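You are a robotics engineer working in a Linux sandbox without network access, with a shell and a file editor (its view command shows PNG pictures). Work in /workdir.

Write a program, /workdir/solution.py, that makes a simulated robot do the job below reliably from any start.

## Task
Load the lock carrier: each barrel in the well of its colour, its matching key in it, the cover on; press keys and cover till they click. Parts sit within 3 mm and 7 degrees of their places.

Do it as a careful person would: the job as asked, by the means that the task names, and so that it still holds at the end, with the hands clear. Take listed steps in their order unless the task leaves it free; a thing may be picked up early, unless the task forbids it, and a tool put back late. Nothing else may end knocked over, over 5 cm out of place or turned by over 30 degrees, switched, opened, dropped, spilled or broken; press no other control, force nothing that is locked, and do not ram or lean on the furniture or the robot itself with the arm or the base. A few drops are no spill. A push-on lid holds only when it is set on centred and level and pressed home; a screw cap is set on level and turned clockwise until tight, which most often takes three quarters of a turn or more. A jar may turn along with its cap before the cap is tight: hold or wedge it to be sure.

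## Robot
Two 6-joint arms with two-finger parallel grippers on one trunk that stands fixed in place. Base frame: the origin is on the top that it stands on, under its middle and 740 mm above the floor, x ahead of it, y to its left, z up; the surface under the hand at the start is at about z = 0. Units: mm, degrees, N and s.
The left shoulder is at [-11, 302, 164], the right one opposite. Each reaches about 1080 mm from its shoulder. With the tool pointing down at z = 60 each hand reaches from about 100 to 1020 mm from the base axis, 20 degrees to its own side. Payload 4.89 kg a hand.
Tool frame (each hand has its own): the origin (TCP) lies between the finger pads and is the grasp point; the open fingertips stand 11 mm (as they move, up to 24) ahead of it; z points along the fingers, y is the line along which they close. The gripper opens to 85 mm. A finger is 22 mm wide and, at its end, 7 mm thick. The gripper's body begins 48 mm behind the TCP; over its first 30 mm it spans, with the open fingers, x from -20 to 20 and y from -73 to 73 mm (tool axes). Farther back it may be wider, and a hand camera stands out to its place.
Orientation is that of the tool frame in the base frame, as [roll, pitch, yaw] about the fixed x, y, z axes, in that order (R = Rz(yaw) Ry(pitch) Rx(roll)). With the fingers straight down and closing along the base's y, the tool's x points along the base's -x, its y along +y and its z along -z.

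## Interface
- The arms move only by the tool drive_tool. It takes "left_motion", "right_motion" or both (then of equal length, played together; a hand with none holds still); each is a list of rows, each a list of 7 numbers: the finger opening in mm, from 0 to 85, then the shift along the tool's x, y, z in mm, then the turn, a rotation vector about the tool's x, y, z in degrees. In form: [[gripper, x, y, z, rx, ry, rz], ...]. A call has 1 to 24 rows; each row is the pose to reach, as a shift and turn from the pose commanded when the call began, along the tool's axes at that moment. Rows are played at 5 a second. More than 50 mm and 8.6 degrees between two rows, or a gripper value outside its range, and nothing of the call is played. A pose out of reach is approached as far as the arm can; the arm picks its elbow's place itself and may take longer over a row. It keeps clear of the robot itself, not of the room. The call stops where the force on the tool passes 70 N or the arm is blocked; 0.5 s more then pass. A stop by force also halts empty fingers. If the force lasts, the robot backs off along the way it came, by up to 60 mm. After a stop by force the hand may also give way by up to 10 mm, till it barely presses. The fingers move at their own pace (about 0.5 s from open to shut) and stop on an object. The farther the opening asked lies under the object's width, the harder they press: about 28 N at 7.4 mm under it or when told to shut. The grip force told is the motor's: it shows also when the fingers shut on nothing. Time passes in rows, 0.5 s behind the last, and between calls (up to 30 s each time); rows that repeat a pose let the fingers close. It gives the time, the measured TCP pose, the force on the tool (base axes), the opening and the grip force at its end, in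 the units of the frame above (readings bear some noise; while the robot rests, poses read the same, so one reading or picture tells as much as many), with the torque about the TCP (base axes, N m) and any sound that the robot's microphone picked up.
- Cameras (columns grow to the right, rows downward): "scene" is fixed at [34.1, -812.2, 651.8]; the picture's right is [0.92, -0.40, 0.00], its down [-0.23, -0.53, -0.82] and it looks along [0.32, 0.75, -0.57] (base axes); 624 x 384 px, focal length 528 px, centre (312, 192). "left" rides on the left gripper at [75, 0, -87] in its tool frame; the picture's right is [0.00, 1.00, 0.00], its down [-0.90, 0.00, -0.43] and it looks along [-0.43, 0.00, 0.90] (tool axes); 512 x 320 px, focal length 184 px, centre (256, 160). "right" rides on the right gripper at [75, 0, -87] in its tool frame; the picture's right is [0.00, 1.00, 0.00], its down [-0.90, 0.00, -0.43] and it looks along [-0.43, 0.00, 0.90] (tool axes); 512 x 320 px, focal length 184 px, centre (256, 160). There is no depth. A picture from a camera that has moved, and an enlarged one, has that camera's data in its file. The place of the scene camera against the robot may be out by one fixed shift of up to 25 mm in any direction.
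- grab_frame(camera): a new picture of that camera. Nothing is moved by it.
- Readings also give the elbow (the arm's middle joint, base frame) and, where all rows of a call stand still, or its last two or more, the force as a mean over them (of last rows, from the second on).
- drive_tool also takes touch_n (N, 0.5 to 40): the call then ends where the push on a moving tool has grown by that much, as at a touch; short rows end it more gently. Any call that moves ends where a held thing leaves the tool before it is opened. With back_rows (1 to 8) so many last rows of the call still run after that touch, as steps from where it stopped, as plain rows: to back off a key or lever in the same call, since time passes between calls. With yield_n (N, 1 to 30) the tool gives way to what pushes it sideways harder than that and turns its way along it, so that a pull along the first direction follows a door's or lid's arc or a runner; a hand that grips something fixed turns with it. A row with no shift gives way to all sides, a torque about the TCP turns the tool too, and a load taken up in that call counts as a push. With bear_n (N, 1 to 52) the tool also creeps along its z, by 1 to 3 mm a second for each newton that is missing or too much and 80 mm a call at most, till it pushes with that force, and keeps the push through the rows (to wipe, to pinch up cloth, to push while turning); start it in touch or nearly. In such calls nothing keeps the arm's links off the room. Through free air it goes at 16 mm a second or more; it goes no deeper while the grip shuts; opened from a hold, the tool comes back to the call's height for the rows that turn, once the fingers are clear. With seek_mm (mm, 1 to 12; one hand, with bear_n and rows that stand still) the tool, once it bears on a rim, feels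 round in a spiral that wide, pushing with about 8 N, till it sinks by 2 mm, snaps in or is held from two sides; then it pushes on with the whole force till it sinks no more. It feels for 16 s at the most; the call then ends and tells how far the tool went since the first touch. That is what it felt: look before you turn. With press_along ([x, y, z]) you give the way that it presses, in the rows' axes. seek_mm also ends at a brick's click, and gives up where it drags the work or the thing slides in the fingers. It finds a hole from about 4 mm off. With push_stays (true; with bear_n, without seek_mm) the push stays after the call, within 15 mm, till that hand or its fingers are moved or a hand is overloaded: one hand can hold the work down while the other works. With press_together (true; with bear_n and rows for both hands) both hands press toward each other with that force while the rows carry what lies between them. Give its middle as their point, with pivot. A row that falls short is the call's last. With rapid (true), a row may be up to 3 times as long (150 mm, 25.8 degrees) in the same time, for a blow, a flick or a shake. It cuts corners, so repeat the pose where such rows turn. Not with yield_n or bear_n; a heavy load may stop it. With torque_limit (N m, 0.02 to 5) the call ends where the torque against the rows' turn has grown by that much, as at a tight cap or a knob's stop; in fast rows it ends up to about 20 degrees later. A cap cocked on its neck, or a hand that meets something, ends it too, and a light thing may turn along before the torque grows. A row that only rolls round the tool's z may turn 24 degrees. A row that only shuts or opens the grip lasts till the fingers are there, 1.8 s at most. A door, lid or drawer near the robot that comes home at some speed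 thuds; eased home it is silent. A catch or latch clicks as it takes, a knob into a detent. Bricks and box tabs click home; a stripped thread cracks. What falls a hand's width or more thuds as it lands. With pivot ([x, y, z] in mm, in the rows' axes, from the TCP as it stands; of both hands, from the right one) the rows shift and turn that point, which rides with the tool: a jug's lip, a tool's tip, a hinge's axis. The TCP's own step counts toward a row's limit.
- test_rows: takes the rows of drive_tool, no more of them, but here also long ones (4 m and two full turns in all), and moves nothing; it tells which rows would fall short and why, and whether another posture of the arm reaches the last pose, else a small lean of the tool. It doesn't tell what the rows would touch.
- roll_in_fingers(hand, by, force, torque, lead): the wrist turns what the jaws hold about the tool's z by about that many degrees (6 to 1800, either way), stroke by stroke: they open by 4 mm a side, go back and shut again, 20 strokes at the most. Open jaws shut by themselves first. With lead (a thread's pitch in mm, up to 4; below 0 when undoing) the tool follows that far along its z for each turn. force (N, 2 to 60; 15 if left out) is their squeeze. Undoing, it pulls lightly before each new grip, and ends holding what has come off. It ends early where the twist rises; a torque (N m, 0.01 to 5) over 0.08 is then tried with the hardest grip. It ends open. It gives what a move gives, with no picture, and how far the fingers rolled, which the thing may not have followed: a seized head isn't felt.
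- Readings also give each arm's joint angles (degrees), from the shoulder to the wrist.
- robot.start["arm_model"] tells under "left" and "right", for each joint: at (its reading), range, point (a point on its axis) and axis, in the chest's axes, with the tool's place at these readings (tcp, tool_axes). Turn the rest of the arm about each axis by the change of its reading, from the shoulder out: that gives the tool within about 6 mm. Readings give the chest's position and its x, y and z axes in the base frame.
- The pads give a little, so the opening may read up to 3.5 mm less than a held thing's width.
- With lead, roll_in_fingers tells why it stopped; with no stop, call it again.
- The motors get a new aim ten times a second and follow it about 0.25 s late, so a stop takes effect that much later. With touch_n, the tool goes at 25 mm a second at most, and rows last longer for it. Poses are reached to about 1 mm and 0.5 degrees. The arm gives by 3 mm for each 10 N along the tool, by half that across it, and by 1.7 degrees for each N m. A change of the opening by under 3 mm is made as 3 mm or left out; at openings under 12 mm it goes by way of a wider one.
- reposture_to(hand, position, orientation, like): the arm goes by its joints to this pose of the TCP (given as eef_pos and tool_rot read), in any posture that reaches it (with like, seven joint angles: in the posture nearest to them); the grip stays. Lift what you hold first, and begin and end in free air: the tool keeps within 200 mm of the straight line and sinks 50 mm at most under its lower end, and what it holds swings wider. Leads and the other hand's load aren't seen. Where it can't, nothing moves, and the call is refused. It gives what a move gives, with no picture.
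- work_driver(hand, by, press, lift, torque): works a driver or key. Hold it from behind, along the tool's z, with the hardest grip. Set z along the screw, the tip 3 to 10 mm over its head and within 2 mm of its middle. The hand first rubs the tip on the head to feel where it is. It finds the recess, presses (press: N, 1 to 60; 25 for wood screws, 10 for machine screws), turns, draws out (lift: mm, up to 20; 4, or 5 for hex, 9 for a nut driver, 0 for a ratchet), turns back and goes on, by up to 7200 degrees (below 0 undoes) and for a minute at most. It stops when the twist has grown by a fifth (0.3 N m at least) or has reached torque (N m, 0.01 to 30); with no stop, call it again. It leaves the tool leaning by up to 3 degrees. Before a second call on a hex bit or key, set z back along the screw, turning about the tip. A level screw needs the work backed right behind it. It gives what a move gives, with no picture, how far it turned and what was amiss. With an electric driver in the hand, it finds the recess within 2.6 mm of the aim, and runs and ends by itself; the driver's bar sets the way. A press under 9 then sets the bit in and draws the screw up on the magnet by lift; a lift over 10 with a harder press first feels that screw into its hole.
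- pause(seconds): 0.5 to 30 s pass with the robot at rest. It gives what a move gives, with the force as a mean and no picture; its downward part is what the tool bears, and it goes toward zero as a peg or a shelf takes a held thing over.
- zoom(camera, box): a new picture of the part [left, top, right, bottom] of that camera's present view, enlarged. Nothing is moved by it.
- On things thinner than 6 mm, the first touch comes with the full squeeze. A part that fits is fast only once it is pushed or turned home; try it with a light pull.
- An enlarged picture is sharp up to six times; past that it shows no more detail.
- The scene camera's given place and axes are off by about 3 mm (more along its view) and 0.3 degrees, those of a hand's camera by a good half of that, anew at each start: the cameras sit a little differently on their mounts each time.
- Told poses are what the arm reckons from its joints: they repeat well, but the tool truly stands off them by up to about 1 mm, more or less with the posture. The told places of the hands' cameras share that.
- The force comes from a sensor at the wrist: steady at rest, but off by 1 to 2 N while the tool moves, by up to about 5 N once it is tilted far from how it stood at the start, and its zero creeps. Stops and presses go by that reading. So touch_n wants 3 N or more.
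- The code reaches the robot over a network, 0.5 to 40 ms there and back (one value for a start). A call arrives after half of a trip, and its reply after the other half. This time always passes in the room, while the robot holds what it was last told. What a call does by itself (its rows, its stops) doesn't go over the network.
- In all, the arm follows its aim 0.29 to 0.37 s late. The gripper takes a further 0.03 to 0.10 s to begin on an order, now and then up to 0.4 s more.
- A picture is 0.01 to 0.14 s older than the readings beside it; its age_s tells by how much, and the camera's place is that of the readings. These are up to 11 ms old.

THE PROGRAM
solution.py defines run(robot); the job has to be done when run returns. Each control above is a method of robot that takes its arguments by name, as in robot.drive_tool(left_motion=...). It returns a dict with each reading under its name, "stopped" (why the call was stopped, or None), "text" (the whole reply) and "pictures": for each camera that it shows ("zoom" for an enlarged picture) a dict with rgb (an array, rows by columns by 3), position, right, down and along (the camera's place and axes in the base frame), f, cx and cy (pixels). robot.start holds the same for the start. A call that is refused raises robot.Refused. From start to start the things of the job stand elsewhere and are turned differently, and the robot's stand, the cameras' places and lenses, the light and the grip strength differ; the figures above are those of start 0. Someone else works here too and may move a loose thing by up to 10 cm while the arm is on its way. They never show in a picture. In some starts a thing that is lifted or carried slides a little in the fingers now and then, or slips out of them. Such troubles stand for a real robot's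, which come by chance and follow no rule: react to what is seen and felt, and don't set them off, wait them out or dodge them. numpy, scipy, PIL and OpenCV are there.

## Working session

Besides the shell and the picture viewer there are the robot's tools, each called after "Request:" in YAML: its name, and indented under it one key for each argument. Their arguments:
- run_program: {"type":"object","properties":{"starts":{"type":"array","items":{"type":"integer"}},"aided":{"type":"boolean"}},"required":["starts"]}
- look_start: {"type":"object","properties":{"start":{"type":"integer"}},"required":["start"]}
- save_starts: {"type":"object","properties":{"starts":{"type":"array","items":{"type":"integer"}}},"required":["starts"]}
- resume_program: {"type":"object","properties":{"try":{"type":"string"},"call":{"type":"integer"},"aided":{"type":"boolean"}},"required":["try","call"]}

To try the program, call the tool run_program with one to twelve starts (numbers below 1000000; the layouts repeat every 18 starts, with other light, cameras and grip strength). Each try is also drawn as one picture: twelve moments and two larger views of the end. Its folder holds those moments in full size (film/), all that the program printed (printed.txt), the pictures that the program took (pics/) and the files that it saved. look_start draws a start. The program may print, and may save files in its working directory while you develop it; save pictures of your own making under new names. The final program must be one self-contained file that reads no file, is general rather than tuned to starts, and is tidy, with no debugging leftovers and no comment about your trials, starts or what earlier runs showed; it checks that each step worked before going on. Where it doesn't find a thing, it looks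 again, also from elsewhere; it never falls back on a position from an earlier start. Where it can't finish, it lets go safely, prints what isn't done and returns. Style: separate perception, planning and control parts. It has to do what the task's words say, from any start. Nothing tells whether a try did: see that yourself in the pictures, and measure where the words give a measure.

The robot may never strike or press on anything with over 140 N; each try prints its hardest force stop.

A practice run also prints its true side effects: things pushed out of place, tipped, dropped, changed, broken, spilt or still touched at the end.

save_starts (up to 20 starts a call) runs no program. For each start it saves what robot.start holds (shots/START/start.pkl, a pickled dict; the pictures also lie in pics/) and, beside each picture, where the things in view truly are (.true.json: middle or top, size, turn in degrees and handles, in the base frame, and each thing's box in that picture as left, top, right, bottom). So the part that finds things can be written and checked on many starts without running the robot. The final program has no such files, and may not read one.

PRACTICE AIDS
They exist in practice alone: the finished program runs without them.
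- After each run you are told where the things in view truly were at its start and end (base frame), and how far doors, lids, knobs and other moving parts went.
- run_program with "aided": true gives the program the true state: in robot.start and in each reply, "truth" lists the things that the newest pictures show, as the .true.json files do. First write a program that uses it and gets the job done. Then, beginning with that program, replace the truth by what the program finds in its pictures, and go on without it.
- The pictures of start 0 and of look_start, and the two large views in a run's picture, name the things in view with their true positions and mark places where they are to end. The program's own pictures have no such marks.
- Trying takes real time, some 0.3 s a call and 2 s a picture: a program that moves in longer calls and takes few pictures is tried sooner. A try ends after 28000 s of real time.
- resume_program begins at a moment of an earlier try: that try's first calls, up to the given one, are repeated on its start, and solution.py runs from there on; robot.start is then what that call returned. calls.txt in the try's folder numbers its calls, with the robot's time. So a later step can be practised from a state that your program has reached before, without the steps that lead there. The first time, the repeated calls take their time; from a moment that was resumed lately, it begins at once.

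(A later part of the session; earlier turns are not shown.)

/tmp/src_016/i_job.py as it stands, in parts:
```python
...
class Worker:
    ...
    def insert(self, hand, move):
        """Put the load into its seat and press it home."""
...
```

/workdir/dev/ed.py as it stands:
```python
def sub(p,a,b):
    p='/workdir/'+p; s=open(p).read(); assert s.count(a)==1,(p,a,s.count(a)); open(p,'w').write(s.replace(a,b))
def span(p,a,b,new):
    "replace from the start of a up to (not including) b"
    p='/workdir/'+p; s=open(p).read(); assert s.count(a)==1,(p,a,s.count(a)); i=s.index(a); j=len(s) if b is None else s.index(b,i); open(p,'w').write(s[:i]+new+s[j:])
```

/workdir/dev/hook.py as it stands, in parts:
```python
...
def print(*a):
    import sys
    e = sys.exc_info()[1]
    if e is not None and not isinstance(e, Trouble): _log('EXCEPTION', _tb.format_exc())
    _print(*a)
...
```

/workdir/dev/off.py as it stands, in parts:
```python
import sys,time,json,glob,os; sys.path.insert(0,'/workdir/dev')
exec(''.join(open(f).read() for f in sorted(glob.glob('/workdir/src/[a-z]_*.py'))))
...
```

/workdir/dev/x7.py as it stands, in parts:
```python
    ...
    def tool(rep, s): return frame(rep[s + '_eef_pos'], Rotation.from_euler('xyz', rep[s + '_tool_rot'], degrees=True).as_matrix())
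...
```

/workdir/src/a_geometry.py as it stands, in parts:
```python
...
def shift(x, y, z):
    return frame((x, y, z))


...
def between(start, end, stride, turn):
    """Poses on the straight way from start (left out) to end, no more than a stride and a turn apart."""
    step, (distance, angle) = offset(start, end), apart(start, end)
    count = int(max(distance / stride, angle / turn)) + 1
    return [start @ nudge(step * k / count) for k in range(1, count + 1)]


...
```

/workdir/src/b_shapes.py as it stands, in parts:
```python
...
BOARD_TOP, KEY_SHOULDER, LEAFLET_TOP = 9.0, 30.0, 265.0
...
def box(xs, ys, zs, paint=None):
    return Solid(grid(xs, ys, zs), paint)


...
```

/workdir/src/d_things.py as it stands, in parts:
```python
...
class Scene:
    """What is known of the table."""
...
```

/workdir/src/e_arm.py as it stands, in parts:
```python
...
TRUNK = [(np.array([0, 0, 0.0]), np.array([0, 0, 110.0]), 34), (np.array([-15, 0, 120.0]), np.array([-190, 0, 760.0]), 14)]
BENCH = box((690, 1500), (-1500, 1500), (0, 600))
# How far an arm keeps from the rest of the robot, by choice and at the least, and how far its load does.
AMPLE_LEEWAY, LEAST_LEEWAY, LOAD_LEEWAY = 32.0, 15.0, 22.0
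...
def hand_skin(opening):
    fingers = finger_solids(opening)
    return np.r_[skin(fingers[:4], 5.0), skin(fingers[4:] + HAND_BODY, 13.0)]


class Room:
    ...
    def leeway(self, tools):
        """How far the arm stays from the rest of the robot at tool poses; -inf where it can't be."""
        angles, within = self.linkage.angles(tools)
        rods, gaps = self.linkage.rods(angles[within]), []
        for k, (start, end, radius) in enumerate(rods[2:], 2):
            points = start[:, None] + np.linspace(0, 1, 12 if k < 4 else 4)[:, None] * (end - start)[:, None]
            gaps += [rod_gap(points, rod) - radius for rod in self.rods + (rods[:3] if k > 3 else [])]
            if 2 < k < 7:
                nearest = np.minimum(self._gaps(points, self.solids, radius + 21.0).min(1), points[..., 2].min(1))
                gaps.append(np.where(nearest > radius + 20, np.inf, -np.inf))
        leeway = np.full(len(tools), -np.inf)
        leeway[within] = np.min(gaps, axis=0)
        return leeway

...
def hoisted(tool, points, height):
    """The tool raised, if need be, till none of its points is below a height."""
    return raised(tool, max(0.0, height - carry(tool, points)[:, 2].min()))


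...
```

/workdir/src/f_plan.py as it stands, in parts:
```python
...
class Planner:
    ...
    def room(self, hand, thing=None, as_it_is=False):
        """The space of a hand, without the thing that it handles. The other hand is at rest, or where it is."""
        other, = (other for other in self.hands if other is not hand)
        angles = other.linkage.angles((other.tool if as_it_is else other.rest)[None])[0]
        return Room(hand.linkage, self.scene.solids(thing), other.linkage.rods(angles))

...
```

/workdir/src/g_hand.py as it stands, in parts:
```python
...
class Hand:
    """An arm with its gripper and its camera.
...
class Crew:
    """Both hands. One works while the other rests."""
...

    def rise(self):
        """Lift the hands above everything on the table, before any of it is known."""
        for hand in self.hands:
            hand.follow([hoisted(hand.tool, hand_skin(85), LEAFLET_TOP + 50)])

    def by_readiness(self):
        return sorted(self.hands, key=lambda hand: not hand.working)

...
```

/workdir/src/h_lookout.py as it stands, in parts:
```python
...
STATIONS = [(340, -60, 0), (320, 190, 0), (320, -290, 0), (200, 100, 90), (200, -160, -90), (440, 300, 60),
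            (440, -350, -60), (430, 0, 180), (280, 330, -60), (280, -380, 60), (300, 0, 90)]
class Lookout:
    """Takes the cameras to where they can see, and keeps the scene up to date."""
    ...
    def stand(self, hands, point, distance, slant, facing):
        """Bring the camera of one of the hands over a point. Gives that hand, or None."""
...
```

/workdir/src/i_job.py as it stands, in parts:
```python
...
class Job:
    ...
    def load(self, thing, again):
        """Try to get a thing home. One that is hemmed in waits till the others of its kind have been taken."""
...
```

Request:
save_starts:
  starts: [239,240,241,242,243,244,245,246,247,248,249,250,251,252,253,254,255,256,257,258]

```text
shots/239: start.pkl, pics/000_scene.true.json, pics/000_right.true.json, pics/000_left.true.json
shots/240: start.pkl, pics/000_scene.true.json, pics/000_right.true.json, pics/000_left.true.json
shots/241: start.pkl, pics/000_scene.true.json, pics/000_right.true.json, pics/000_left.true.json
shots/242: start.pkl, pics/000_scene.true.json, pics/000_right.true.json, pics/000_left.true.json
shots/243: start.pkl, pics/000_scene.true.json, pics/000_right.true.json, pics/000_left.true.json
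shots/244: start.pkl, pics/000_scene.true.json, pics/000_right.true.json, pics/000_left.true.json
shots/245: start.pkl, pics/000_scene.true.json, pics/000_right.true.json, pics/000_left.true.json
shots/246: start.pkl, pics/000_scene.true.json, pics/000_right.true.json, pics/000_left.true.json
shots/247: start.pkl, pics/000_scene.true.json, pics/000_right.true.json, pics/000_left.true.json
shots/248: start.pkl, pics/000_scene.true.json, pics/000_right.true.json, pics/000_left.true.json
shots/249: start.pkl, pics/000_scene.true.json, pics/000_right.true.json, pics/000_left.true.json
shots/250: start.pkl, pics/000_scene.true.json, pics/000_right.true.json, pics/000_left.true.json
shots/251: start.pkl, pics/000_scene.true.json, pics/000_right.true.json, pics/000_left.true.json
shots/252: start.pkl, pics/000_scene.true.json, pics/000_right.true.json, pics/000_left.true.json
shots/253: start.pkl, pics/000_scene.true.json, pics/000_right.true.json, pics/000_left.true.json
shots/254: start.pkl, pics/000_scene.true.json, pics/000_right.true.json, pics/000_left.true.json
shots/255: start.pkl, pics/000_scene.true.json, pics/000_right.true.json, pics/000_left.true.json
shots/256: start.pkl, pics/000_scene.true.json, pics/000_right.true.json, pics/000_left.true.json
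shots/257: start.pkl, pics/000_scene.true.json, pics/000_right.true.json, pics/000_left.true.json
shots/258: start.pkl, pics/000_scene.true.json, pics/000_right.true.json, pics/000_left.true.json
```

```bash
cd /workdir && cat > /tmp/e1.py <<'E'
import sys; sys.path.insert(0,'/workdir/dev')
from ed import *
sub('src/e_arm.py','gaps.append(np.where(nearest > radius + 20, np.inf, -np.inf))','gaps.append(np.where(nearest > radius + 20, np.inf, nearest - radius - 20 + LEAST_LEEWAY))')
sub('src/e_arm.py','''"""How far the arm stays from the rest of the robot at tool poses; -inf where it can't be."""''','''"""How far the arm stays from the rest of the robot, and from things that it nears, at tool poses; -inf out of reach."""''')
span('src/g_hand.py','    def rise(self','    def by_readiness','''    def rise(self):
        """Lift the hands above everything on the table, before any of it is known, and draw them back from the bench."""
        for hand in self.hands:
            high = hoisted(hand.tool, hand_skin(85), LEAFLET_TOP + 50)
            hand.follow([high, shift(min(0.0, BENCH.low[0] - BENCH_GAP - high[0, 3]), 0, 0) @ high])

''')
sub('src/e_arm.py','BENCH = box((690, 1500), (-1500, 1500), (0, 600))','BENCH, BENCH_GAP = box((690, 1500), (-1500, 1500), (0, 600)), 130.0')
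E
python /tmp/e1.py
cat > dev/p24.py <<'E'
# the first moves from saved starts, kinematics only
exec(open('/workdir/dev/off.py').read())
def follow(s,way,pace=1.0):
    W=[s.tool]
    for p in way: W+=between(W[-1],p,15,4)
    s.path.append(np.array(W)); s.tool=s.aim=way[-1]
Hand.follow=follow; Hand.can_follow=lambda s,p,l=():True
for f in sorted(glob.glob('/workdir/shots/*/start.pkl'),key=lambda f:int(f.split('/')[-2])):
    class R: start=pickle.load(open(f,'rb'))
    S=Scene(); C=Crew(R,S); L=Lookout(S,C)
    for h in C.hands: h.path=[]
    t0=[h.tool[:3,3].round().astype(int).tolist() for h in C.hands]
    lw0=[C.planner.room(h,as_it_is=True).leeway(h.tool[None])[0] for h in C.hands]
    C.rise()
    lw=[C.planner.room(h,as_it_is=True).leeway(h.path[0]).min() for h in C.hands]
    x,y,fa=STATIONS[0]; h=L.stand(C.by_readiness(),(x,y,0),450,9.5,fa)
    print(f.split('/')[-2],t0,np.round(lw0),np.round(lw),h and h.side,[len(h.path) for h in C.hands],'chest',np.round(R.start['chest position']),flush=True)
E
python dev/p24.py
```

```text
0 [[474, 17, 291], [494, -465, 298]] [222. 235.] [222. 235.] left [2, 2] chest [  0.   0. 164.]
1 [[561, -2, 312], [532, -516, 246]] [219. 242.] [219. 242.] left [2, 2] chest [ -0.  -0. 164.]
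2 [[560, -34, 304], [487, -507, 305]] [222. 245.] [222. 245.] left [2, 2] chest [  0.  -0. 164.]
3 [[474, -15, 265], [476, -633, 344]] [225. 267.] [225. 267.] left [2, 2] chest [  0.  -0. 164.]
4 [[474, -30, 262], [557, -507, 319]] [227. 238.] [227. 238.] left [2, 2] chest [  0.  -0. 164.]
5 [[518, 215, 285], [552, -283, 352]] [207. 209.] [207. 209.] left [2, 2] chest [  0.  -0. 164.]
6 [[561, 18, 258], [472, -580, 304]] [217. 257.] [217. 257.] left [2, 2] chest [ -0.  -0. 164.]
7 [[385, -48, 324], [484, -494, 322]] [238. 242.] [238. 242.] left [2, 2] chest [  0.   0. 164.]
8 [[614, 260, 322], [545, -243, 283]] [208. 208.] [208. 208.] left [2, 2] chest [  0.  -0. 164.]
9 [[388, -28, 356], [538, -549, 273]] [235. 247.] [235. 247.] left [2, 2] chest [ -0.  -0. 164.]
10 [[386, -44, 350], [296, -770, 354]] [231. 231.] [231. 231.] left [2, 2] chest [  0.   0. 164.]
11 [[558, 51, 337], [480, -380, 323]] [214. 220.] [214. 220.] left [2, 2] chest [ -0.  -0. 164.]
12 [[560, -39, 327], [439, -609, 271]] [222. 243.] [222. 243.] left [2, 2] chest [  0.  -0. 164.]
13 [[388, -27, 343], [454, -408, 293]] [235. 215.] [235. 214.] left [2, 2] chest [  0.  -0. 164.]
14 [[385, -51, 337], [324, -759, 320]] [228. 228.] [228. 228.] left [2, 2] chest [ -0.   0. 164.]
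15 [[660, 245, 277], [639, -312, 295]] [-19.   2.] [-19.   2.] left [2, 2] chest [ -0.   0. 164.]
16 [[385, -53, 323], [425, -511, 281]] [238. 209.] [238. 207.] left [2, 2] chest [ -0.  -0. 164.]
17 [[474, -18, 250], [324, -770, 305]] [226. 256.] [226. 256.] left [2, 2] chest [ -0.   0. 164.]
191 [[641, 89, 246], [539, -434, 288]] [ -1. 226.] [ -1. 226.] left [2, 2] chest [ -0.   0. 164.]
200 [[384, -59, 335], [305, -777, 352]] [225. 225.] [225. 225.] left [2, 2] chest [  0.  -0. 164.]
201 [[388, -12, 345], [450, -641, 330]] [233. 262.] [233. 262.] left [2, 2] chest [  0.  -0. 164.]
202 [[559, -49, 312], [488, -425, 270]] [223. 227.] [223. 227.] left [2, 2] chest [  0.   0. 164.]
203 [[534, 175, 322], [604, -278, 319]] [208. 209.] [208. 209.] left [2, 2] chest [ -0.   0. 164.]
204 [[559, 41, 263], [588, -552, 285]] [215. 243.] [215. 243.] left [2, 2] chest [  0.  -0. 164.]
205 [[472, -54, 249], [391, -494, 264]] [227. 172.] [227. 169.] left [2, 2] chest [ -0.   0. 164.]
206 [[650, 237, 265], [520, -210, 296]] [ -9. 207.] [ -9. 207.] left [2, 2] chest [ -0.   0. 164.]
207 [[475, 1, 268], [414, -453, 318]] [224. 182.] [224. 182.] left [2, 2] chest [ -0.   0. 164.]
208 [[560, -31, 315], [307, -780, 266]] [221. 245.] [221. 245.] left [2, 2] chest [ -0.  -0. 164.]
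209 [[557, 65, 321], [526, -413, 270]] [213. 223.] [213. 223.] left [2, 2] chest [  0.  -0. 164.]
210 [[475, 0, 273], [515, -610, 272]] [224. 260.] [224. 260.] left [2, 2] chest [  0.   0. 164.]
211 [[559, 46, 262], [490, -489, 290]] [215. 241.] [215. 241.] left [2, 2] chest [  0.  -0. 164.]
212 [[388, -20, 338], [395, -482, 338]] [234. 171.] [234. 171.] left [2, 2] chest [  0.  -0. 164.]
213 [[526, 195, 274], [624, -276, 328]] [208. 209.] [208. 209.] left [2, 2] chest [  0.   0. 164.]
214 [[561, -15, 318], [498, -538, 284]] [220. 250.] [220. 250.] left [2, 2] chest [ -0.  -0. 164.]
215 [[561, -7, 315], [544, -582, 327]] [219. 253.] [219. 253.] left [2, 2] chest [  0.  -0. 164.]
216 [[552, 97, 317], [571, -513, 260]] [212. 237.] [212. 237.] left [2, 2] chest [  0.   0. 164.]
217 [[558, 62, 324], [597, -464, 339]] [214. 228.] [214. 228.] left [2, 2] chest [  0.   0. 164.]
218 [[551, -103, 251], [412, -456, 342]] [217. 181.] [217. 181.] left [2, 2] chest [ -0.   0. 164.]
219 [[475, -13, 254], [402, -480, 348]] [225. 178.] [225. 178.] left [2, 2] chest [  0.  -0. 164.]
220 [[388, -14, 342], [514, -480, 310]] [233. 236.] [233. 236.] left [2, 2] chest [  0.  -0. 164.]
221 [[521, 208, 311], [586, -337, 262]] [207. 213.] [207. 213.] left [2, 2] chest [ -0.  -0. 164.]
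222 [[561, 22, 265], [485, -549, 353]] [217. 255.] [217. 255.] left [2, 2] chest [  0.  -0. 164.]
223 [[561, 8, 341], [356, -480, 323]] [218. 132.] [218. 132.] left [2, 2] chest [ -0.  -0. 164.]
224 [[683, 270, 248], [580, -317, 333]] [-42. 211.] [-42. 211.] left [2, 2] chest [  0.   0. 164.]
225 [[475, -8, 249], [472, -462, 310]] [224. 234.] [224. 233.] left [2, 2] chest [  0.  -0. 164.]
226 [[473, -42, 286], [297, -771, 262]] [228. 240.] [228. 240.] left [2, 2] chest [ -0.  -0. 164.]
227 [[556, 78, 352], [463, -317, 339]] [213. 212.] [213. 212.] left [2, 2] chest [ -0.   0. 164.]
228 [[471, -58, 283], [426, -503, 300]] [228. 206.] [228. 206.] left [2, 2] chest [ -0.   0. 164.]
229 [[474, -9, 254], [450, -486, 288]] [225. 222.] [225. 220.] left [2, 2] chest [ -0.   0. 164.]
230 [[474, -37, 262], [531, -555, 353]] [228. 249.] [228. 249.] left [2, 2] chest [  0.  -0. 164.]
231 [[656, 278, 257], [620, -247, 288]] [-15. 208.] [-15. 208.] left [2, 2] chest [ -0.  -0. 164.]
232 [[561, 1, 336], [392, -446, 299]] [218. 162.] [218. 162.] left [2, 2] chest [  0.  -0. 164.]
233 [[561, 22, 329], [355, -500, 267]] [217. 138.] [217. 138.] left [2, 2] chest [  0.  -0. 164.]
234 [[556, 77, 308], [496, -371, 293]] [213. 218.] [213. 218.] left [2, 2] chest [ -0.   0. 164.]
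235 [[561, -7, 311], [496, -519, 261]] [219. 246.] [219. 246.] left [2, 2] chest [  0.  -0. 164.]
236 [[384, -57, 350], [292, -767, 299]] [217. 217.] [216. 216.] left [2, 2] chest [  0.   0. 164.]
237 [[386, -45, 301], [432, -450, 290]] [237. 199.] [237. 198.] left [2, 2] chest [ -0.   0. 164.]
238 [[561, 13, 344], [539, -596, 318]] [217. 256.] [217. 256.] left [2, 2] chest [  0.  -0. 164.]
239 [[652, 204, 248], [618, -253, 288]] [-11. 208.] [-11. 208.] left [2, 2] chest [ -0.   0. 164.]
240 [[561, -5, 327], [570, -556, 253]] [219. 245.] [219. 245.] left [2, 2] chest [  0.   0. 164.]
241 [[561, 12, 314], [492, -602, 295]] [218. 260.] [218. 260.] left [2, 2] chest [ -0.  -0. 164.]
242 [[515, 222, 327], [679, -319, 246]] [207. -38.] [207. -38.] left [2, 2] chest [  0.  -0. 164.]
243 [[388, -14, 342], [470, -472, 278]] [233. 238.] [233. 235.] left [2, 2] chest [ -0.  -0. 164.]
244 [[614, -5, 255], [306, -778, 328]] [217. 260.] [217. 260.] left [2, 2] chest [ -0.   0. 164.]
245 [[551, 105, 251], [487, -421, 309]] [211. 227.] [211. 227.] left [2, 2] chest [  0.  -0. 164.]
246 [[475, 6, 264], [468, -474, 279]] [223. 237.] [223. 233.] left [2, 2] chest [ -0.   0. 164.]
247 [[558, 53, 317], [550, -589, 275]] [214. 254.] [214. 254.] left [2, 2] chest [ -0.   0. 164.]
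248 [[385, -52, 322], [426, -455, 315]] [238. 193.] [238. 193.] left [2, 2] chest [ -0.   0. 164.]
249 [[540, 154, 288], [574, -333, 330]] [209. 212.] [209. 212.] left [2, 2] chest [ -0.   0. 164.]
250 [[560, 28, 334], [334, -769, 249]] [216. 242.] [216. 242.] left [2, 2] chest [ -0.  -0. 164.]
251 [[474, -3, 293], [445, -424, 323]] [224. 207.] [224. 207.] left [2, 2] chest [ -0.  -0. 164.]
252 [[625, 67, 290], [579, -391, 264]] [212. 218.] [212. 218.] left [2, 2] chest [ -0.   0. 164.]
253 [[561, 26, 305], [542, -596, 279]] [216. 256.] [216. 256.] left [2, 2] chest [ -0.  -0. 164.]
254 [[389, -1, 355], [356, -476, 314]] [231. 131.] [231. 131.] left [2, 2] chest [ -0.   0. 164.]
255 [[561, -3, 342], [482, -530, 252]] [219. 240.] [219. 240.] left [2, 2] chest [ -0.   0. 164.]
256 [[388, -28, 337], [538, -514, 284]] [235. 241.] [235. 241.] left [2, 2] chest [  0.   0. 164.]
257 [[541, 149, 343], [555, -312, 294]] [209. 211.] [209. 211.] left [2, 2] chest [ -0.   0. 164.]
258 [[388, -6, 348], [467, -407, 259]] [232. 225.] [232. 224.] left [2, 2] chest [ -0.   0. 164.]
```

```bash
cd /workdir && python - <<'E'
import json,glob
from PIL import Image
seen={}
for s in (224,242,231,239,206,191,15):
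    for f in glob.glob(f'shots/{s}/pics/*.true.json'):
        d=json.load(open(f)); d=d if isinstance(d,list) else d.get('things',list(d.values()))
        for t in d:
            c=t.get('centre') or t.get('top')
            if c and c[0]>520 and (s,t['name'],tuple(c)) not in seen:
                seen[s,t['name'],tuple(c)]=1
                if s in (224,242): print(s,{k:v for k,v in t.items() if k!='box'})
ims=[Image.open(f'shots/{s}/pics/000_{c}.png').convert('RGB').resize((512,320)) for s,h in ((224,'left'),(242,'right'),(191,'left')) for c in ('scene',h)]
M=Image.new('RGB',(1024,960))
for k,im in enumerate(ims): M.paste(im,(k%2*512,k//2*320))
M.save('/tmp/m.png')
E
```

```text
224 {'name': 'staple strip', 'centre': [780.0, 200.0, 240.0], 'size': [13.0, 60.0, 16.0], 'yaw': 90.0, 'tilt': 0, 'foot_top_z': [232.0, 248.0]}
224 {'name': 'heavy stapler lever', 'centre': [761.0, 200.0, 370.0], 'handles': [[756.0, 200.0, 410.0]], 'moves': 'turns', 'axis': [0.0, 1.0, 0.0], 'pivot': [780.0, 200.0, 210.0], 'now': -0.0, 'shut_open': [0.0, 72.0]}
224 {'name': 'seal press lever', 'centre': [765.0, 420.0, 335.0], 'handles': [[762.0, 420.0, 360.0]], 'moves': 'turns', 'axis': [0.0, 1.0, 0.0], 'pivot': [780.0, 420.0, 210.0], 'now': -0.0, 'shut_open': [0.0, 72.0]}
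224 {'name': 'heavy stapler', 'centre': [880.0, 200.0, 190.0], 'size': [170.0, 300.0, 100.0], 'yaw': 90.0, 'tilt': 0, 'foot_top_z': [140.0, 240.0]}
224 {'name': 'staple strip', 'centre': [790.0, 99.0, 148.0], 'size': [13.0, 60.0, 16.0], 'yaw': 90.0, 'tilt': 0, 'foot_top_z': [140.0, 156.0]}
224 {'name': 'staple strip', 'centre': [790.0, 79.0, 148.0], 'size': [13.0, 60.0, 16.0], 'yaw': 90.0, 'tilt': 0, 'foot_top_z': [140.0, 156.0]}
224 {'name': 'seal press', 'centre': [880.0, 420.0, 192.0], 'size': [170.0, 300.0, 105.0], 'yaw': 90.0, 'tilt': 0, 'foot_top_z': [140.0, 245.0]}
224 {'name': 'comb binder lever', 'centre': [770.0, -530.0, 382.0], 'handles': [[764.0, -530.0, 430.0]], 'moves': 'turns', 'axis': [0.0, 1.0, 0.0], 'pivot': [790.0, -530.0, 210.0], 'now': -0.0, 'shut_open': [0.0, 72.0]}
242 {'name': 'comb binder closing lever', 'centre': [870.0, -341.0, 259.0], 'handles': [[870.0, -340.0, 280.0]], 'moves': 'turns', 'axis': [0.0, 1.0, 0.0], 'pivot': [870.0, -360.0, 185.0], 'now': -0.0, 'shut_open': [0.0, 60.0]}
242 {'name': 'heavy stapler lever', 'centre': [761.0, 200.0, 370.0], 'handles': [[756.0, 200.0, 410.0]], 'moves': 'turns', 'axis': [0.0, 1.0, 0.0], 'pivot': [780.0, 200.0, 210.0], 'now': -0.0, 'shut_open': [0.0, 72.0]}
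242 {'name': 'binding comb', 'centre': [759.0, -100.0, 150.0], 'size': [296.0, 12.0, 12.0], 'yaw': 90.0, 'tilt': 0, 'foot_top_z': [144.0, 156.0]}
242 {'name': 'binding comb', 'centre': [786.0, -100.0, 150.0], 'size': [296.0, 12.0, 12.0], 'yaw': 90.0, 'tilt': 0, 'foot_top_z': [144.0, 156.0]}
242 {'name': 'comb binder lever', 'centre': [770.0, -530.0, 382.0], 'handles': [[764.0, -530.0, 430.0]], 'moves': 'turns', 'axis': [0.0, 1.0, 0.0], 'pivot': [790.0, -530.0, 210.0], 'now': -0.0, 'shut_open': [0.0, 72.0]}
242 {'name': 'comb binder', 'centre': [889.0, -530.0, 201.0], 'size': [334.0, 302.0, 122.0], 'yaw': 90.0, 'tilt': 0, 'foot_top_z': [140.0, 262.0]}
242 {'name': 'comb tray', 'centre': [800.0, -100.0, 153.0], 'size': [330.0, 130.0, 25.0], 'yaw': 90.0, 'tilt': 0, 'foot_top_z': [140.0, 165.0]}
```

View /tmp/m.png

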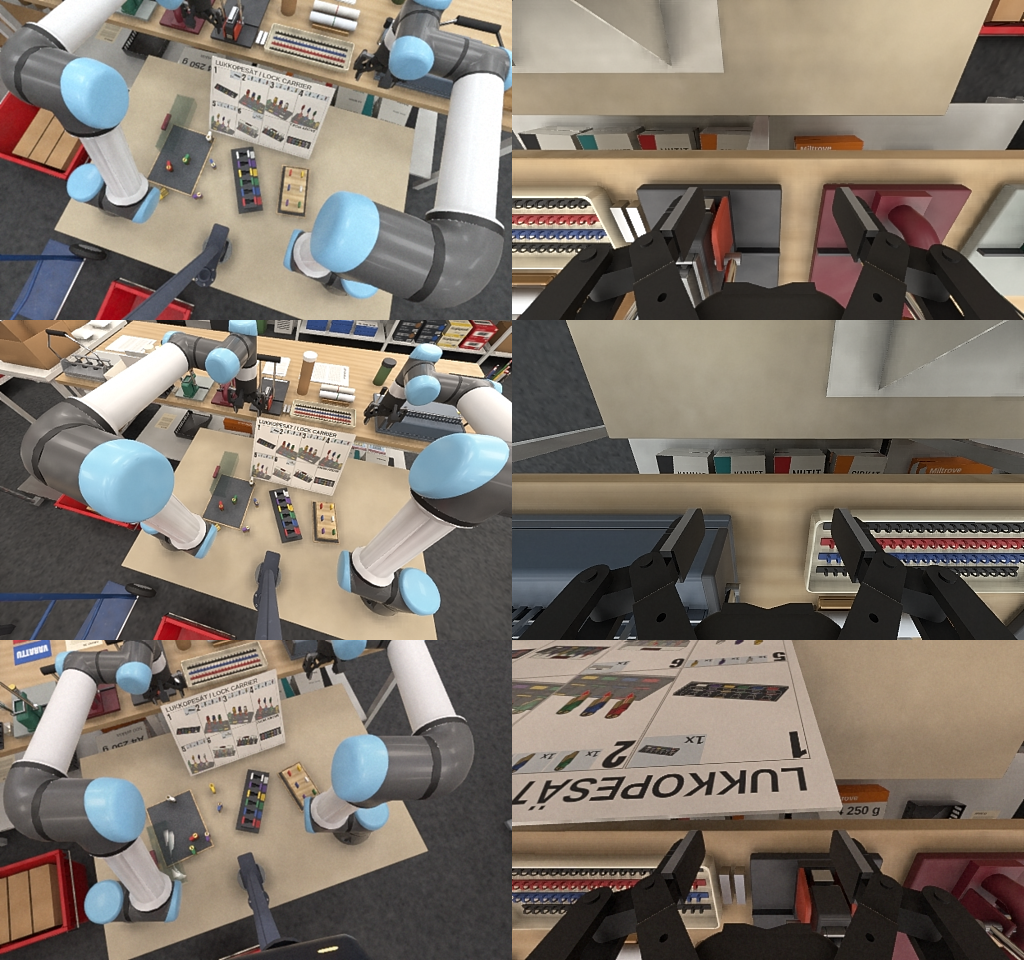

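```bash
cd /workdir && cat > /tmp/e1.py <<'E'
import sys; sys.path.insert(0,'/workdir/dev')
from ed import *
span('src/g_hand.py','            high = hoisted(hand.tool','    def by_readiness','''            clear, high = (hoisted(hand.tool, hand_skin(85), LEAFLET_TOP + gap) for gap in (20, 50))
            hand.follow([clear], pace=0.5)
            hand.follow([shift(min(0.0, BENCH.low[0] - BENCH_GAP - high[0, 3]), 0, 0) @ high], pace=0.5)

''')
E
python /tmp/e1.py; awk '/plan blue key/{p=1} p' runs/028_start183/log.txt | cut -c1-210 | grep -v "onward\|   held\|grip " | head -150
```

```text
[227 t341] plan blue key left cost 3.5 w 22 home True tilt-in-thing 0 goal [231.0, -56.0, 57.0] tool lean 0 cpu 0.6
[231 t345]       recognise error [-1.2, 0.9, -0.0] lean 0/0
[231 t345]   place blue key 0.81 [282.8, -315.1, 32.0] yaw 101 lean 0 seat -
[231 t345] plan blue key left cost 1.6 w 22 home True tilt-in-thing 0 goal [231.0, -56.0, 57.0] tool lean 0 cpu 0.6
[235 t350]   feel False off [0.6, 0.2, 0.3] rot [0.1, 0.2, 0.0] f [0.0, 0.3, 0.2] w 35.6 clicks 1
[237 t353]   STOPPED stopped in row 5 (left hand): the held thing left the tool; the commanded pose is now the measured one
[237 t353] TROUBLE the left arm stopped in row 5 (left hand): the held thing left the tool; the commanded pose is now the measured one
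[242 t357]       recognise error [-0.4, 1.2, -0.0] lean 0/0
[242 t357]   place blue key 0.78 [283.6, -314.8, 32.0] yaw 101 lean 0 seat -
[243 t357] visited (np.float64(282.1), np.float64(-315.1), 0) board [296.7, 140.0, 4.5] yaw 90 lean 0 leaflet [492.0, -95.0] missing []
[243 t357] plan blue key left cost 3.7 w 22 home True tilt-in-thing 0 goal [231.0, -56.0, 57.0] tool lean 0 cpu 0.6
[247 t363]       recognise error [-1.0, 1.1, -0.0] lean 0/0
[247 t363]   place blue key 0.81 [283.0, -314.9, 32.0] yaw 101 lean 0 seat -
[247 t363] plan blue key left cost 1.6 w 22 home True tilt-in-thing 0 goal [231.0, -56.0, 57.0] tool lean 0 cpu 0.6
[251 t369]   feel False off [0.0, -0.5, -0.5] rot [0.0, -0.1, 0.1] f [0.4, -0.5, 0.3] w 36.0 clicks 1
[257 t377]       fit_held error [-1.3, 1.8, 0.4] lean 0/0
[260 t380]   feel False off [-0.1, -0.4, 0.1] rot [-0.1, -0.1, -0.0] f [0.1, -0.5, 0.1] w 22.0 clicks 1
[261 t380]       fit_held error [-0.6, 1.4, 1.2] lean 0/0
[264 t384]   feel True off [-0.0, -0.1, 11.7] rot [-0.1, -0.1, -0.1] f [0.5, -0.2, -1.0] w 22.0 clicks 1
[265 t386]   heard snap
[265 t386]   press 14 {} moved [0.3, -0.2, -5.1] f [-1.2, 2.9, 12.7] clicks 2
[266 t388]   press 2 {} moved [-0.1, 0.1, 0.0] f [0.4, 0.2, 1.0] clicks 2
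[270 t393]       fit_seated error [-1.1, 1.3, 0.5] lean 0/0
[270 t393]   place blue key 0.79 [230.9, -55.7, 59.5] yaw -81 lean 0 seat [0.2, -0.3, 0.5, 0.1, -0.1, -0.2]
[270 t393] plan green key left cost 3.4 w 22 home True tilt-in-thing 0 goal [237.0, -91.0, 57.0] tool lean 0 cpu 0.5
[274 t396]       recognise error [-0.7, 0.8, -0.0] lean 0/0
[274 t396]   place green key 0.82 [236.3, -369.2, 32.0] yaw 101 lean 0 seat -
[274 t396] plan green key left cost 1.6 w 22 home True tilt-in-thing 0 goal [237.0, -91.0, 57.0] tool lean 0 cpu 0.6
[278 t401]   feel False off [-0.4, -0.4, 0.1] rot [-0.1, -0.0, 0.2] f [-0.2, -0.2, 0.2] w 35.6 clicks 2
[284 t409]       fit_held error [-0.9, 1.2, 0.2] lean 0/0
[287 t412]   feel False off [-0.1, -0.2, -0.2] rot [0.2, 0.2, 0.1] f [0.1, -0.2, 0.3] w 22.0 clicks 2
[288 t412]       fit_held error [-0.6, 1.3, 0.8] lean 0/0
[291 t416]   feel True off [-0.2, 0.3, 11.2] rot [-0.0, -0.2, -0.2] f [0.1, 0.2, -0.7] w 22.0 clicks 2
[292 t418]   heard snap
[292 t418]   press 14 {} moved [0.6, -0.7, -4.6] f [-1.3, 2.8, 13.1] clicks 3
[293 t420]   press 2 {} moved [-0.1, 0.3, 0.1] f [0.4, -0.4, 0.7] clicks 3
[297 t425]       fit_seated error [-1.3, 2.5, 3.0] lean 0/0
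[297 t425]   place green key 0.78 [236.7, -90.5, 62.0] yaw -81 lean 0 seat [-0.5, -0.3, 3.0, 0.1, -0.3, -0.2]
[297 t425] plan yellow key left cost 3.7 w 22 home True tilt-in-thing 0 goal [243.0, -126.0, 57.0] tool lean 0 cpu 0.6
[301 t428]       recognise error [-0.6, 1.3, -0.0] lean 0/0
[301 t428]   place yellow key 0.82 [346.4, -347.7, 32.0] yaw 102 lean 0 seat -
[301 t428] plan yellow key left cost 1.8 w 22 home True tilt-in-thing 0 goal [243.0, -126.0, 57.0] tool lean 0 cpu 0.6
[305 t434]   feel False off [0.1, -0.3, -0.3] rot [0.1, -0.2, -0.0] f [0.0, 0.0, 0.3] w 35.6 clicks 3
[311 t441]       fit_held error [-1.1, 1.0, 0.2] lean 1/0
[314 t445]   feel False off [0.6, -0.0, -0.2] rot [-0.1, 0.1, 0.1] f [0.6, -0.5, 0.2] w 22.0 clicks 3
[315 t445]       fit_held error [-1.0, 1.7, -0.2] lean 0/1
[318 t448]   feel True off [0.1, -0.0, 12.1] rot [0.1, -0.1, -0.0] f [0.1, 0.1, -1.1] w 22.0 clicks 3
[319 t450]   heard snap
[319 t450]   press 14 {} moved [0.0, -0.3, -6.0] f [0.8, 2.4, 14.8] clicks 4
[320 t452]   press 2 {} moved [0.1, 0.2, 0.1] f [0.0, 0.1, 0.9] clicks 4
[324 t457]       fit_seated error [-0.6, 1.0, 0.6] lean 0/0
[324 t457]   place yellow key 0.79 [242.4, -127.0, 59.6] yaw -81 lean 0 seat [0.3, -0.6, 0.6, 0.1, -0.1, -0.2]
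[324 t457] plan purple key left cost 3.3 w 22 home True tilt-in-thing 0 goal [249.0, -162.0, 57.0] tool lean 0 cpu 0.6
[328 t460]       recognise error [-1.0, 1.2, -0.0] lean 0/0
[328 t460]   place purple key 0.77 [228.0, -325.8, 32.0] yaw 101 lean 0 seat -
[328 t460] plan purple key left cost 1.6 w 22 home True tilt-in-thing 0 goal [249.0, -162.0, 57.0] tool lean 0 cpu 0.5
[332 t465]   feel False off [-0.4, 0.4, -0.2] rot [-0.2, -0.0, -0.0] f [0.0, -0.3, 0.5] w 35.6 clicks 4
[338 t472]       fit_held error [-0.5, 2.4, 1.1] lean 0/0
[341 t476]   feel False off [0.2, 0.1, 0.0] rot [0.1, -0.2, 0.1] f [0.3, -0.5, 0.0] w 22.0 clicks 4
[342 t476]       fit_held error [-0.7, 2.0, 0.9] lean 0/0
[345 t480]   feel True off [0.4, -0.1, 11.7] rot [-0.0, 0.3, 0.1] f [-0.2, 0.6, -0.7] w 22.0 clicks 4
[346 t482]   heard snap
[346 t482]   press 14 {} moved [0.2, -0.2, -4.7] f [-1.0, 2.6, 13.4] clicks 5
[347 t483]   press 2 {} moved [-0.1, 0.0, 0.1] f [0.0, 0.2, 2.6] clicks 5
[351 t488]       fit_seated error [-1.2, 1.7, 0.9] lean 0/0
[351 t488]   place purple key 0.87 [248.8, -162.3, 59.9] yaw -81 lean 0 seat [0.2, 0.2, 0.9, -0.0, -0.0, -0.2]
[351 t488] plan white key None cpu 1.8
[351 t488] TROUBLE no hand can take it where it is
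[356 t494]   weak white key 0.00 [175.0, 248.0, 35.0]
[357 t494] visited (np.float64(127.71569944841512), np.float64(204.0810740058649), 0) board [296.7, 140.0, 4.5] yaw 90 lean 0 leaflet [492.0, -95.0] missing ['white key']
[362 t498]   weak white key 0.00 [201.0, 220.0, 35.0]
[363 t498]   weak white key 0.30 [14.0, 41.0, 35.0]
[363 t498]   place white key 0.30 [-5.5, 23.4, 3.5] yaw -47 lean 90 seat -
[364 t498]   weak white key 0.08 [30.0, 211.0, 35.0]
[366 t498]   weak white key 0.07 [161.0, 294.0, 35.0]
[367 t498]   weak white key 0.00 [57.0, 216.0, 35.0]
[367 t498] visited (np.float64(127.71569944841512), np.float64(204.0810740058649), 100) board [296.7, 140.0, 4.5] yaw 90 lean 0 leaflet [492.0, -95.0] missing []
[374 t514]   weak white key 0.00 [208.0, 208.0, 35.0]
[374 t514] visited (np.float64(127.71569944841512), np.float64(204.0810740058649), -100) board [296.7, 140.0, 4.5] yaw 90 lean 0 leaflet [492.0, -95.0] missing []
[379 t519] visited (340, -60, 0) board [296.7, 140.0, 4.5] yaw 90 lean 0 leaflet [492.0, -95.0] missing []
[384 t521]   place white key 0.45 [127.2, 204.0, 32.0] yaw -2 lean 0 seat -
[385 t521] visited (320, 190, 0) board [296.7, 140.0, 4.5] yaw 90 lean 0 leaflet [492.0, -95.0] missing []
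[385 t521] plan white key None cpu 1.8
[398 t557]   calibrate 3 [0.71, -0.03, 1.84, -0.06, -0.02, -0.01] 0.17
[398 t557]   carrier [232.2, -111.0, 17.0] yaw -81 lean 0 [1.0, 0.1, 0.1]
[402 t562]       recognise error [14.4, 3.4, 21.0] lean 90/90
[402 t562]   weak cover 0.44 [184.0, 179.0, 37.0]
[402 t562]   place cover 0.44 [207.4, 218.4, 58.0] yaw -13 lean 90 seat -
[407 t579]   GONE white key [261.0, 50.0, 2.0]
[408 t579]   weak white key 0.17 [222.0, 278.0, 35.0]
[409 t579]   weak cover 0.08 [199.0, 182.0, 58.0]
[409 t579] TROUBLE it is no longer where it was
[415 t591]       recognise error [0.1, -1.0, 21.0] lean 90/90
[415 t591]   place cover 0.58 [193.1, 214.0, 58.0] yaw -11 lean 90 seat -
[416 t591]   weak white key 0.00 [227.0, 200.0, 35.0]
[417 t591]   weak white key 0.21 [9.0, 42.0, 35.0]
[418 t591] visited (np.float64(184.52942774384326), np.float64(117.5827363480339), 0) board [296.7, 140.0, 4.5] yaw 90 lean 0 leaflet [492.0, -95.0] missing ['white key']
[423 t601]   weak white key 0.00 [280.0, 175.0, 35.0]
[424 t601] visited (np.float64(184.52942774384326), np.float64(117.5827363480339), 100) board [296.7, 140.0, 4.5] yaw 90 lean 0 leaflet [492.0, -95.0] missing ['white key']
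[430 t610] visited (np.float64(184.52942774384326), np.float64(117.5827363480339), -100) board [296.7, 140.0, 4.5] yaw 90 lean 0 leaflet [492.0, -95.0] missing ['white key']
[435 t615] visited (340, -60, 0) board [296.7, 140.0, 4.5] yaw 90 lean 0 leaflet [492.0, -95.0] missing ['white key']
[440 t618]   weak white key 0.34 [132.0, 218.0, 35.0]
[440 t618]   place white key 0.34 [133.8, 216.0, 32.0] yaw 179 lean 0 seat -
[441 t618] visited (320, 190, 0) board [296.7, 140.0, 4.5] yaw 90 lean 0 leaflet [492.0, -95.0] missing []
[446 t624]       recognise error [-0.0, 0.1, 0.0] lean 0/0
[446 t624]   place white key 0.72 [292.0, -358.9, 32.0] yaw 102 lean 0 seat -
[447 t624] visited (320, -290, 0) board [296.7, 140.0, 4.5] yaw 90 lean 0 leaflet [492.0, -95.0] missing []
[447 t624] plan white key right cost 3.7 w 22 home True tilt-in-thing 0 goal [255.0, -199.0, 57.0] tool lean 0 cpu 0.6
[451 t630]       recognise error [-0.1, -0.3, -0.0] lean 0/0
[451 t630]   place white key 0.63 [291.9, -359.3, 32.0] yaw 102 lean 0 seat -
[451 t630] plan white key right cost 1.9 w 22 home True tilt-in-thing 0 goal [255.0, -199.0, 57.0] tool lean 0 cpu 0.6
[455 t637]   feel False off [0.1, 0.0, 0.2] rot [-0.1, 0.1, -0.1] f [0.4, 0.5, 0.1] w 36.0 clicks 0
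[461 t644]       fit_held error [-0.5, 0.5, 1.0] lean 0/0
[464 t648]   feel False off [0.3, -0.2, -0.2] rot [-0.1, 0.2, -0.1] f [0.5, 0.3, -0.6] w 22.0 clicks 0
[465 t648]       fit_held error [-0.3, 0.3, 1.0] lean 0/0
[468 t652]   feel True off [0.1, 0.5, 11.7] rot [0.1, -0.2, 0.0] f [1.3, 1.1, -1.5] w 22.0 clicks 0
[469 t654]   heard snap
[469 t654]   press 14 {} moved [0.6, -0.3, -5.2] f [-2.0, 1.1, 14.8] clicks 1
[470 t656]   press 2 {} moved [-0.3, 0.1, 0.1] f [0.6, 0.9, 0.5] clicks 1
[474 t661]       fit_seated error [-0.5, 0.1, 0.6] lean 0/0
[474 t661]   place white key 0.88 [254.5, -198.9, 59.6] yaw -81 lean 0 seat [0.1, -0.3, 0.6, 0.1, 0.0, -0.1]
[474 t661] plan cover right cost 11.1 w 70 home False tilt-in-thing 45 goal [270.0, 180.0, 9.0] tool lean 45 cpu 4.0
[478 t668]       recognise error [-0.6, -0.7, -0.0] lean 90/90
[478 t668]   place cover 0.77 [192.4, 214.3, 37.0] yaw -14 lean 90 seat -
[478 t668] plan cover right cost 11.3 w 70 home False tilt-in-thing 60 goal [330.0, 150.0, 9.0] tool lean 60 cpu 4.0
[482 t678]   feel False off [0.2, 0.0, 0.5] rot [-0.2, 0.1, 0.1] f [0.2, 0.9, 0.5] w 84.0 clicks 1
[488 t687]       fit_held error [0.1, -0.8, -0.2] lean 0/1
[490 t693]   feel False off [0.4, 0.0, -0.0] rot [-0.1, -0.0, 0.0] f [0.7, 0.9, -1.3] w 70.0 clicks 1
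[491 t693]       fit_held error [-0.0, -0.4, -0.3] lean 0/1
[493 t696]   feel True off [-0.2, 0.2, 6.1] rot [-0.1, -0.1, 0.1] f [-0.1, 0.9, 0.7] w 70.0 clicks 1
[496 t701] plan cover right cost 2.4 w 14 home True tilt-in-thing 0 goal [232.0, -111.0, 16.0] tool lean 0 cpu 0.8
[500 t707]       recognise error [-0.6, 0.7, -0.5] lean 0/0
[500 t707]   place cover 0.58 [328.4, 151.7, 55.5] yaw -149 lean 0 seat -
[501 t707]       recognise error [-0.4, 1.0, -0.6] lean 0/0
[501 t707]   place cover 0.54 [328.6, 152.0, 55.4] yaw -149 lean 0 seat -
[501 t707] plan cover right cost 0.1 w 14 home True tilt-in-thing 0 goal [232.0, -111.0, 16.0] tool lean 0 cpu 0.8
[505 t717]   feel False off [0.4, 0.2, -0.2] rot [0.1, 0.2, 0.1] f [0.2, 0.3, 0.0] w 28.0 clicks 1
[511 t726]       fit_held error [0.2, 1.0, -0.2] lean 0/0
[515 t735]   feel False off [-0.4, -0.5, -0.6] rot [0.2, 0.2, -0.1] f [0.3, 0.0, -1.7] w 14.0 clicks 1
[516 t735]       fit_held error [-0.6, 0.1, 0.3] lean 0/0
[519 t739]   feel True off [0.6, 0.1, 7.5] rot [0.1, 0.1, -0.1] f [2.5, -1.5, -1.2] w 14.0 clicks 1
[520 t741]   heard snap
[520 t741]   press 14 {} moved [0.3, -0.6, -1.2] f [1.1, -7.4, 13.0] clicks 2
[521 t742]   press 2 {} moved [0.2, -0.4, -0.7] f [4.1, -5.0, -1.0] clicks 2
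[525 t748]       fit_seated error [-0.6, -0.2, 0.4] lean 0/0
[525 t748]   place cover 0.58 [232.4, -111.2, 63.4] yaw -80 lean 0 seat [0.2, 0.1, 0.9, -0.1, 0.1, 0.4]
```

```bash
cd /workdir && grep -n "white key\|visited" runs/028_start183/log.txt | head -14 | cut -c1-200; cat dev/v1.py; echo; grep -h "weak\|place" runs/028*/log.txt | grep "place white" | awk '$6<0.6' | cut -c1-120
```

```text
16:[29 t32] visited (340, -60, 0) board [296.7, 140.0, 4.5] yaw 90 lean 0 leaflet [492.0, -95.0] missing ['red key', 'blue key', 'green key', 'yellow key', 'purple key', 'white key', 'cover']
19:[35 t55]   place white key 0.47 [127.7, 204.1, 32.0] yaw -3 lean 0 seat -
20:[36 t55] visited (320, 190, 0) board [296.7, 140.0, 4.5] yaw 90 lean 0 leaflet [492.0, -95.0] missing ['red key', 'blue key', 'green key', 'yellow key', 'purple key']
31:[46 t66] visited (320, -290, 0) board [296.7, 140.0, 4.5] yaw 90 lean 0 leaflet [492.0, -95.0] missing []
165:[243 t357] visited (np.float64(282.1), np.float64(-315.1), 0) board [296.7, 140.0, 4.5] yaw 90 lean 0 leaflet [492.0, -95.0] missing []
246:[351 t488] plan white key None cpu 1.8
248:[356 t494]   weak white key 0.00 [175.0, 248.0, 35.0]
249:[357 t494] visited (np.float64(127.71569944841512), np.float64(204.0810740058649), 0) board [296.7, 140.0, 4.5] yaw 90 lean 0 leaflet [492.0, -95.0] missing ['white key']
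250:[362 t498]   weak white key 0.00 [201.0, 220.0, 35.0]
251:[363 t498]   weak white key 0.30 [14.0, 41.0, 35.0]
252:[363 t498]   place white key 0.30 [-5.5, 23.4, 3.5] yaw -47 lean 90 seat -
253:[364 t498]   weak white key 0.08 [30.0, 211.0, 35.0]
254:[366 t498]   weak white key 0.07 [161.0, 294.0, 35.0]
255:[367 t498]   weak white key 0.00 [57.0, 216.0, 35.0]
exec(open('/workdir/dev/off.py').read())
R=recs(sys.argv[1]); calls=[int(x) for x in sys.argv[2:]]; ims=[]
for c in calls:
    r=[r for r in R if r['view']['call']==c][-1]; view,S,t=review_of(r)
    im=draw(view,[(t.shape,r['fit'][1])]); 
    if r['what']!='recognise':
        g=draw(view,[(t.shape,r['arg'])]); m=(g==(255,0,255)).all(-1); im[m]=(0,255,255)
    cv2.putText(im,'%d %s %.2f'%(c,r['what'],r['fit'][0]),(4,14),0,.5,(255,255,255),1); ims.append(im)
tile(ims,3,'/tmp/m.png')

[47 t76]   place white key 0.41 [336.8, 282.9, 32.0] yaw -72 lean 0 seat -
[35 t55]   place white key 0.47 [127.7, 204.1, 32.0] yaw -3 lean 0 seat -
[363 t498]   place white key 0.30 [-5.5, 23.4, 3.5] yaw -47 lean 90 seat -
[384 t521]   place white key 0.45 [127.2, 204.0, 32.0] yaw -2 lean 0 seat -
[440 t618]   place white key 0.34 [133.8, 216.0, 32.0] yaw 179 lean 0 seat -
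[412 t637]   place white key 0.57 [254.7, -280.6, 32.0] yaw 93 lean 0 seat -
[342 t468]   place white key 0.57 [311.0, -359.6, 32.0] yaw 94 lean 0 seat -
```

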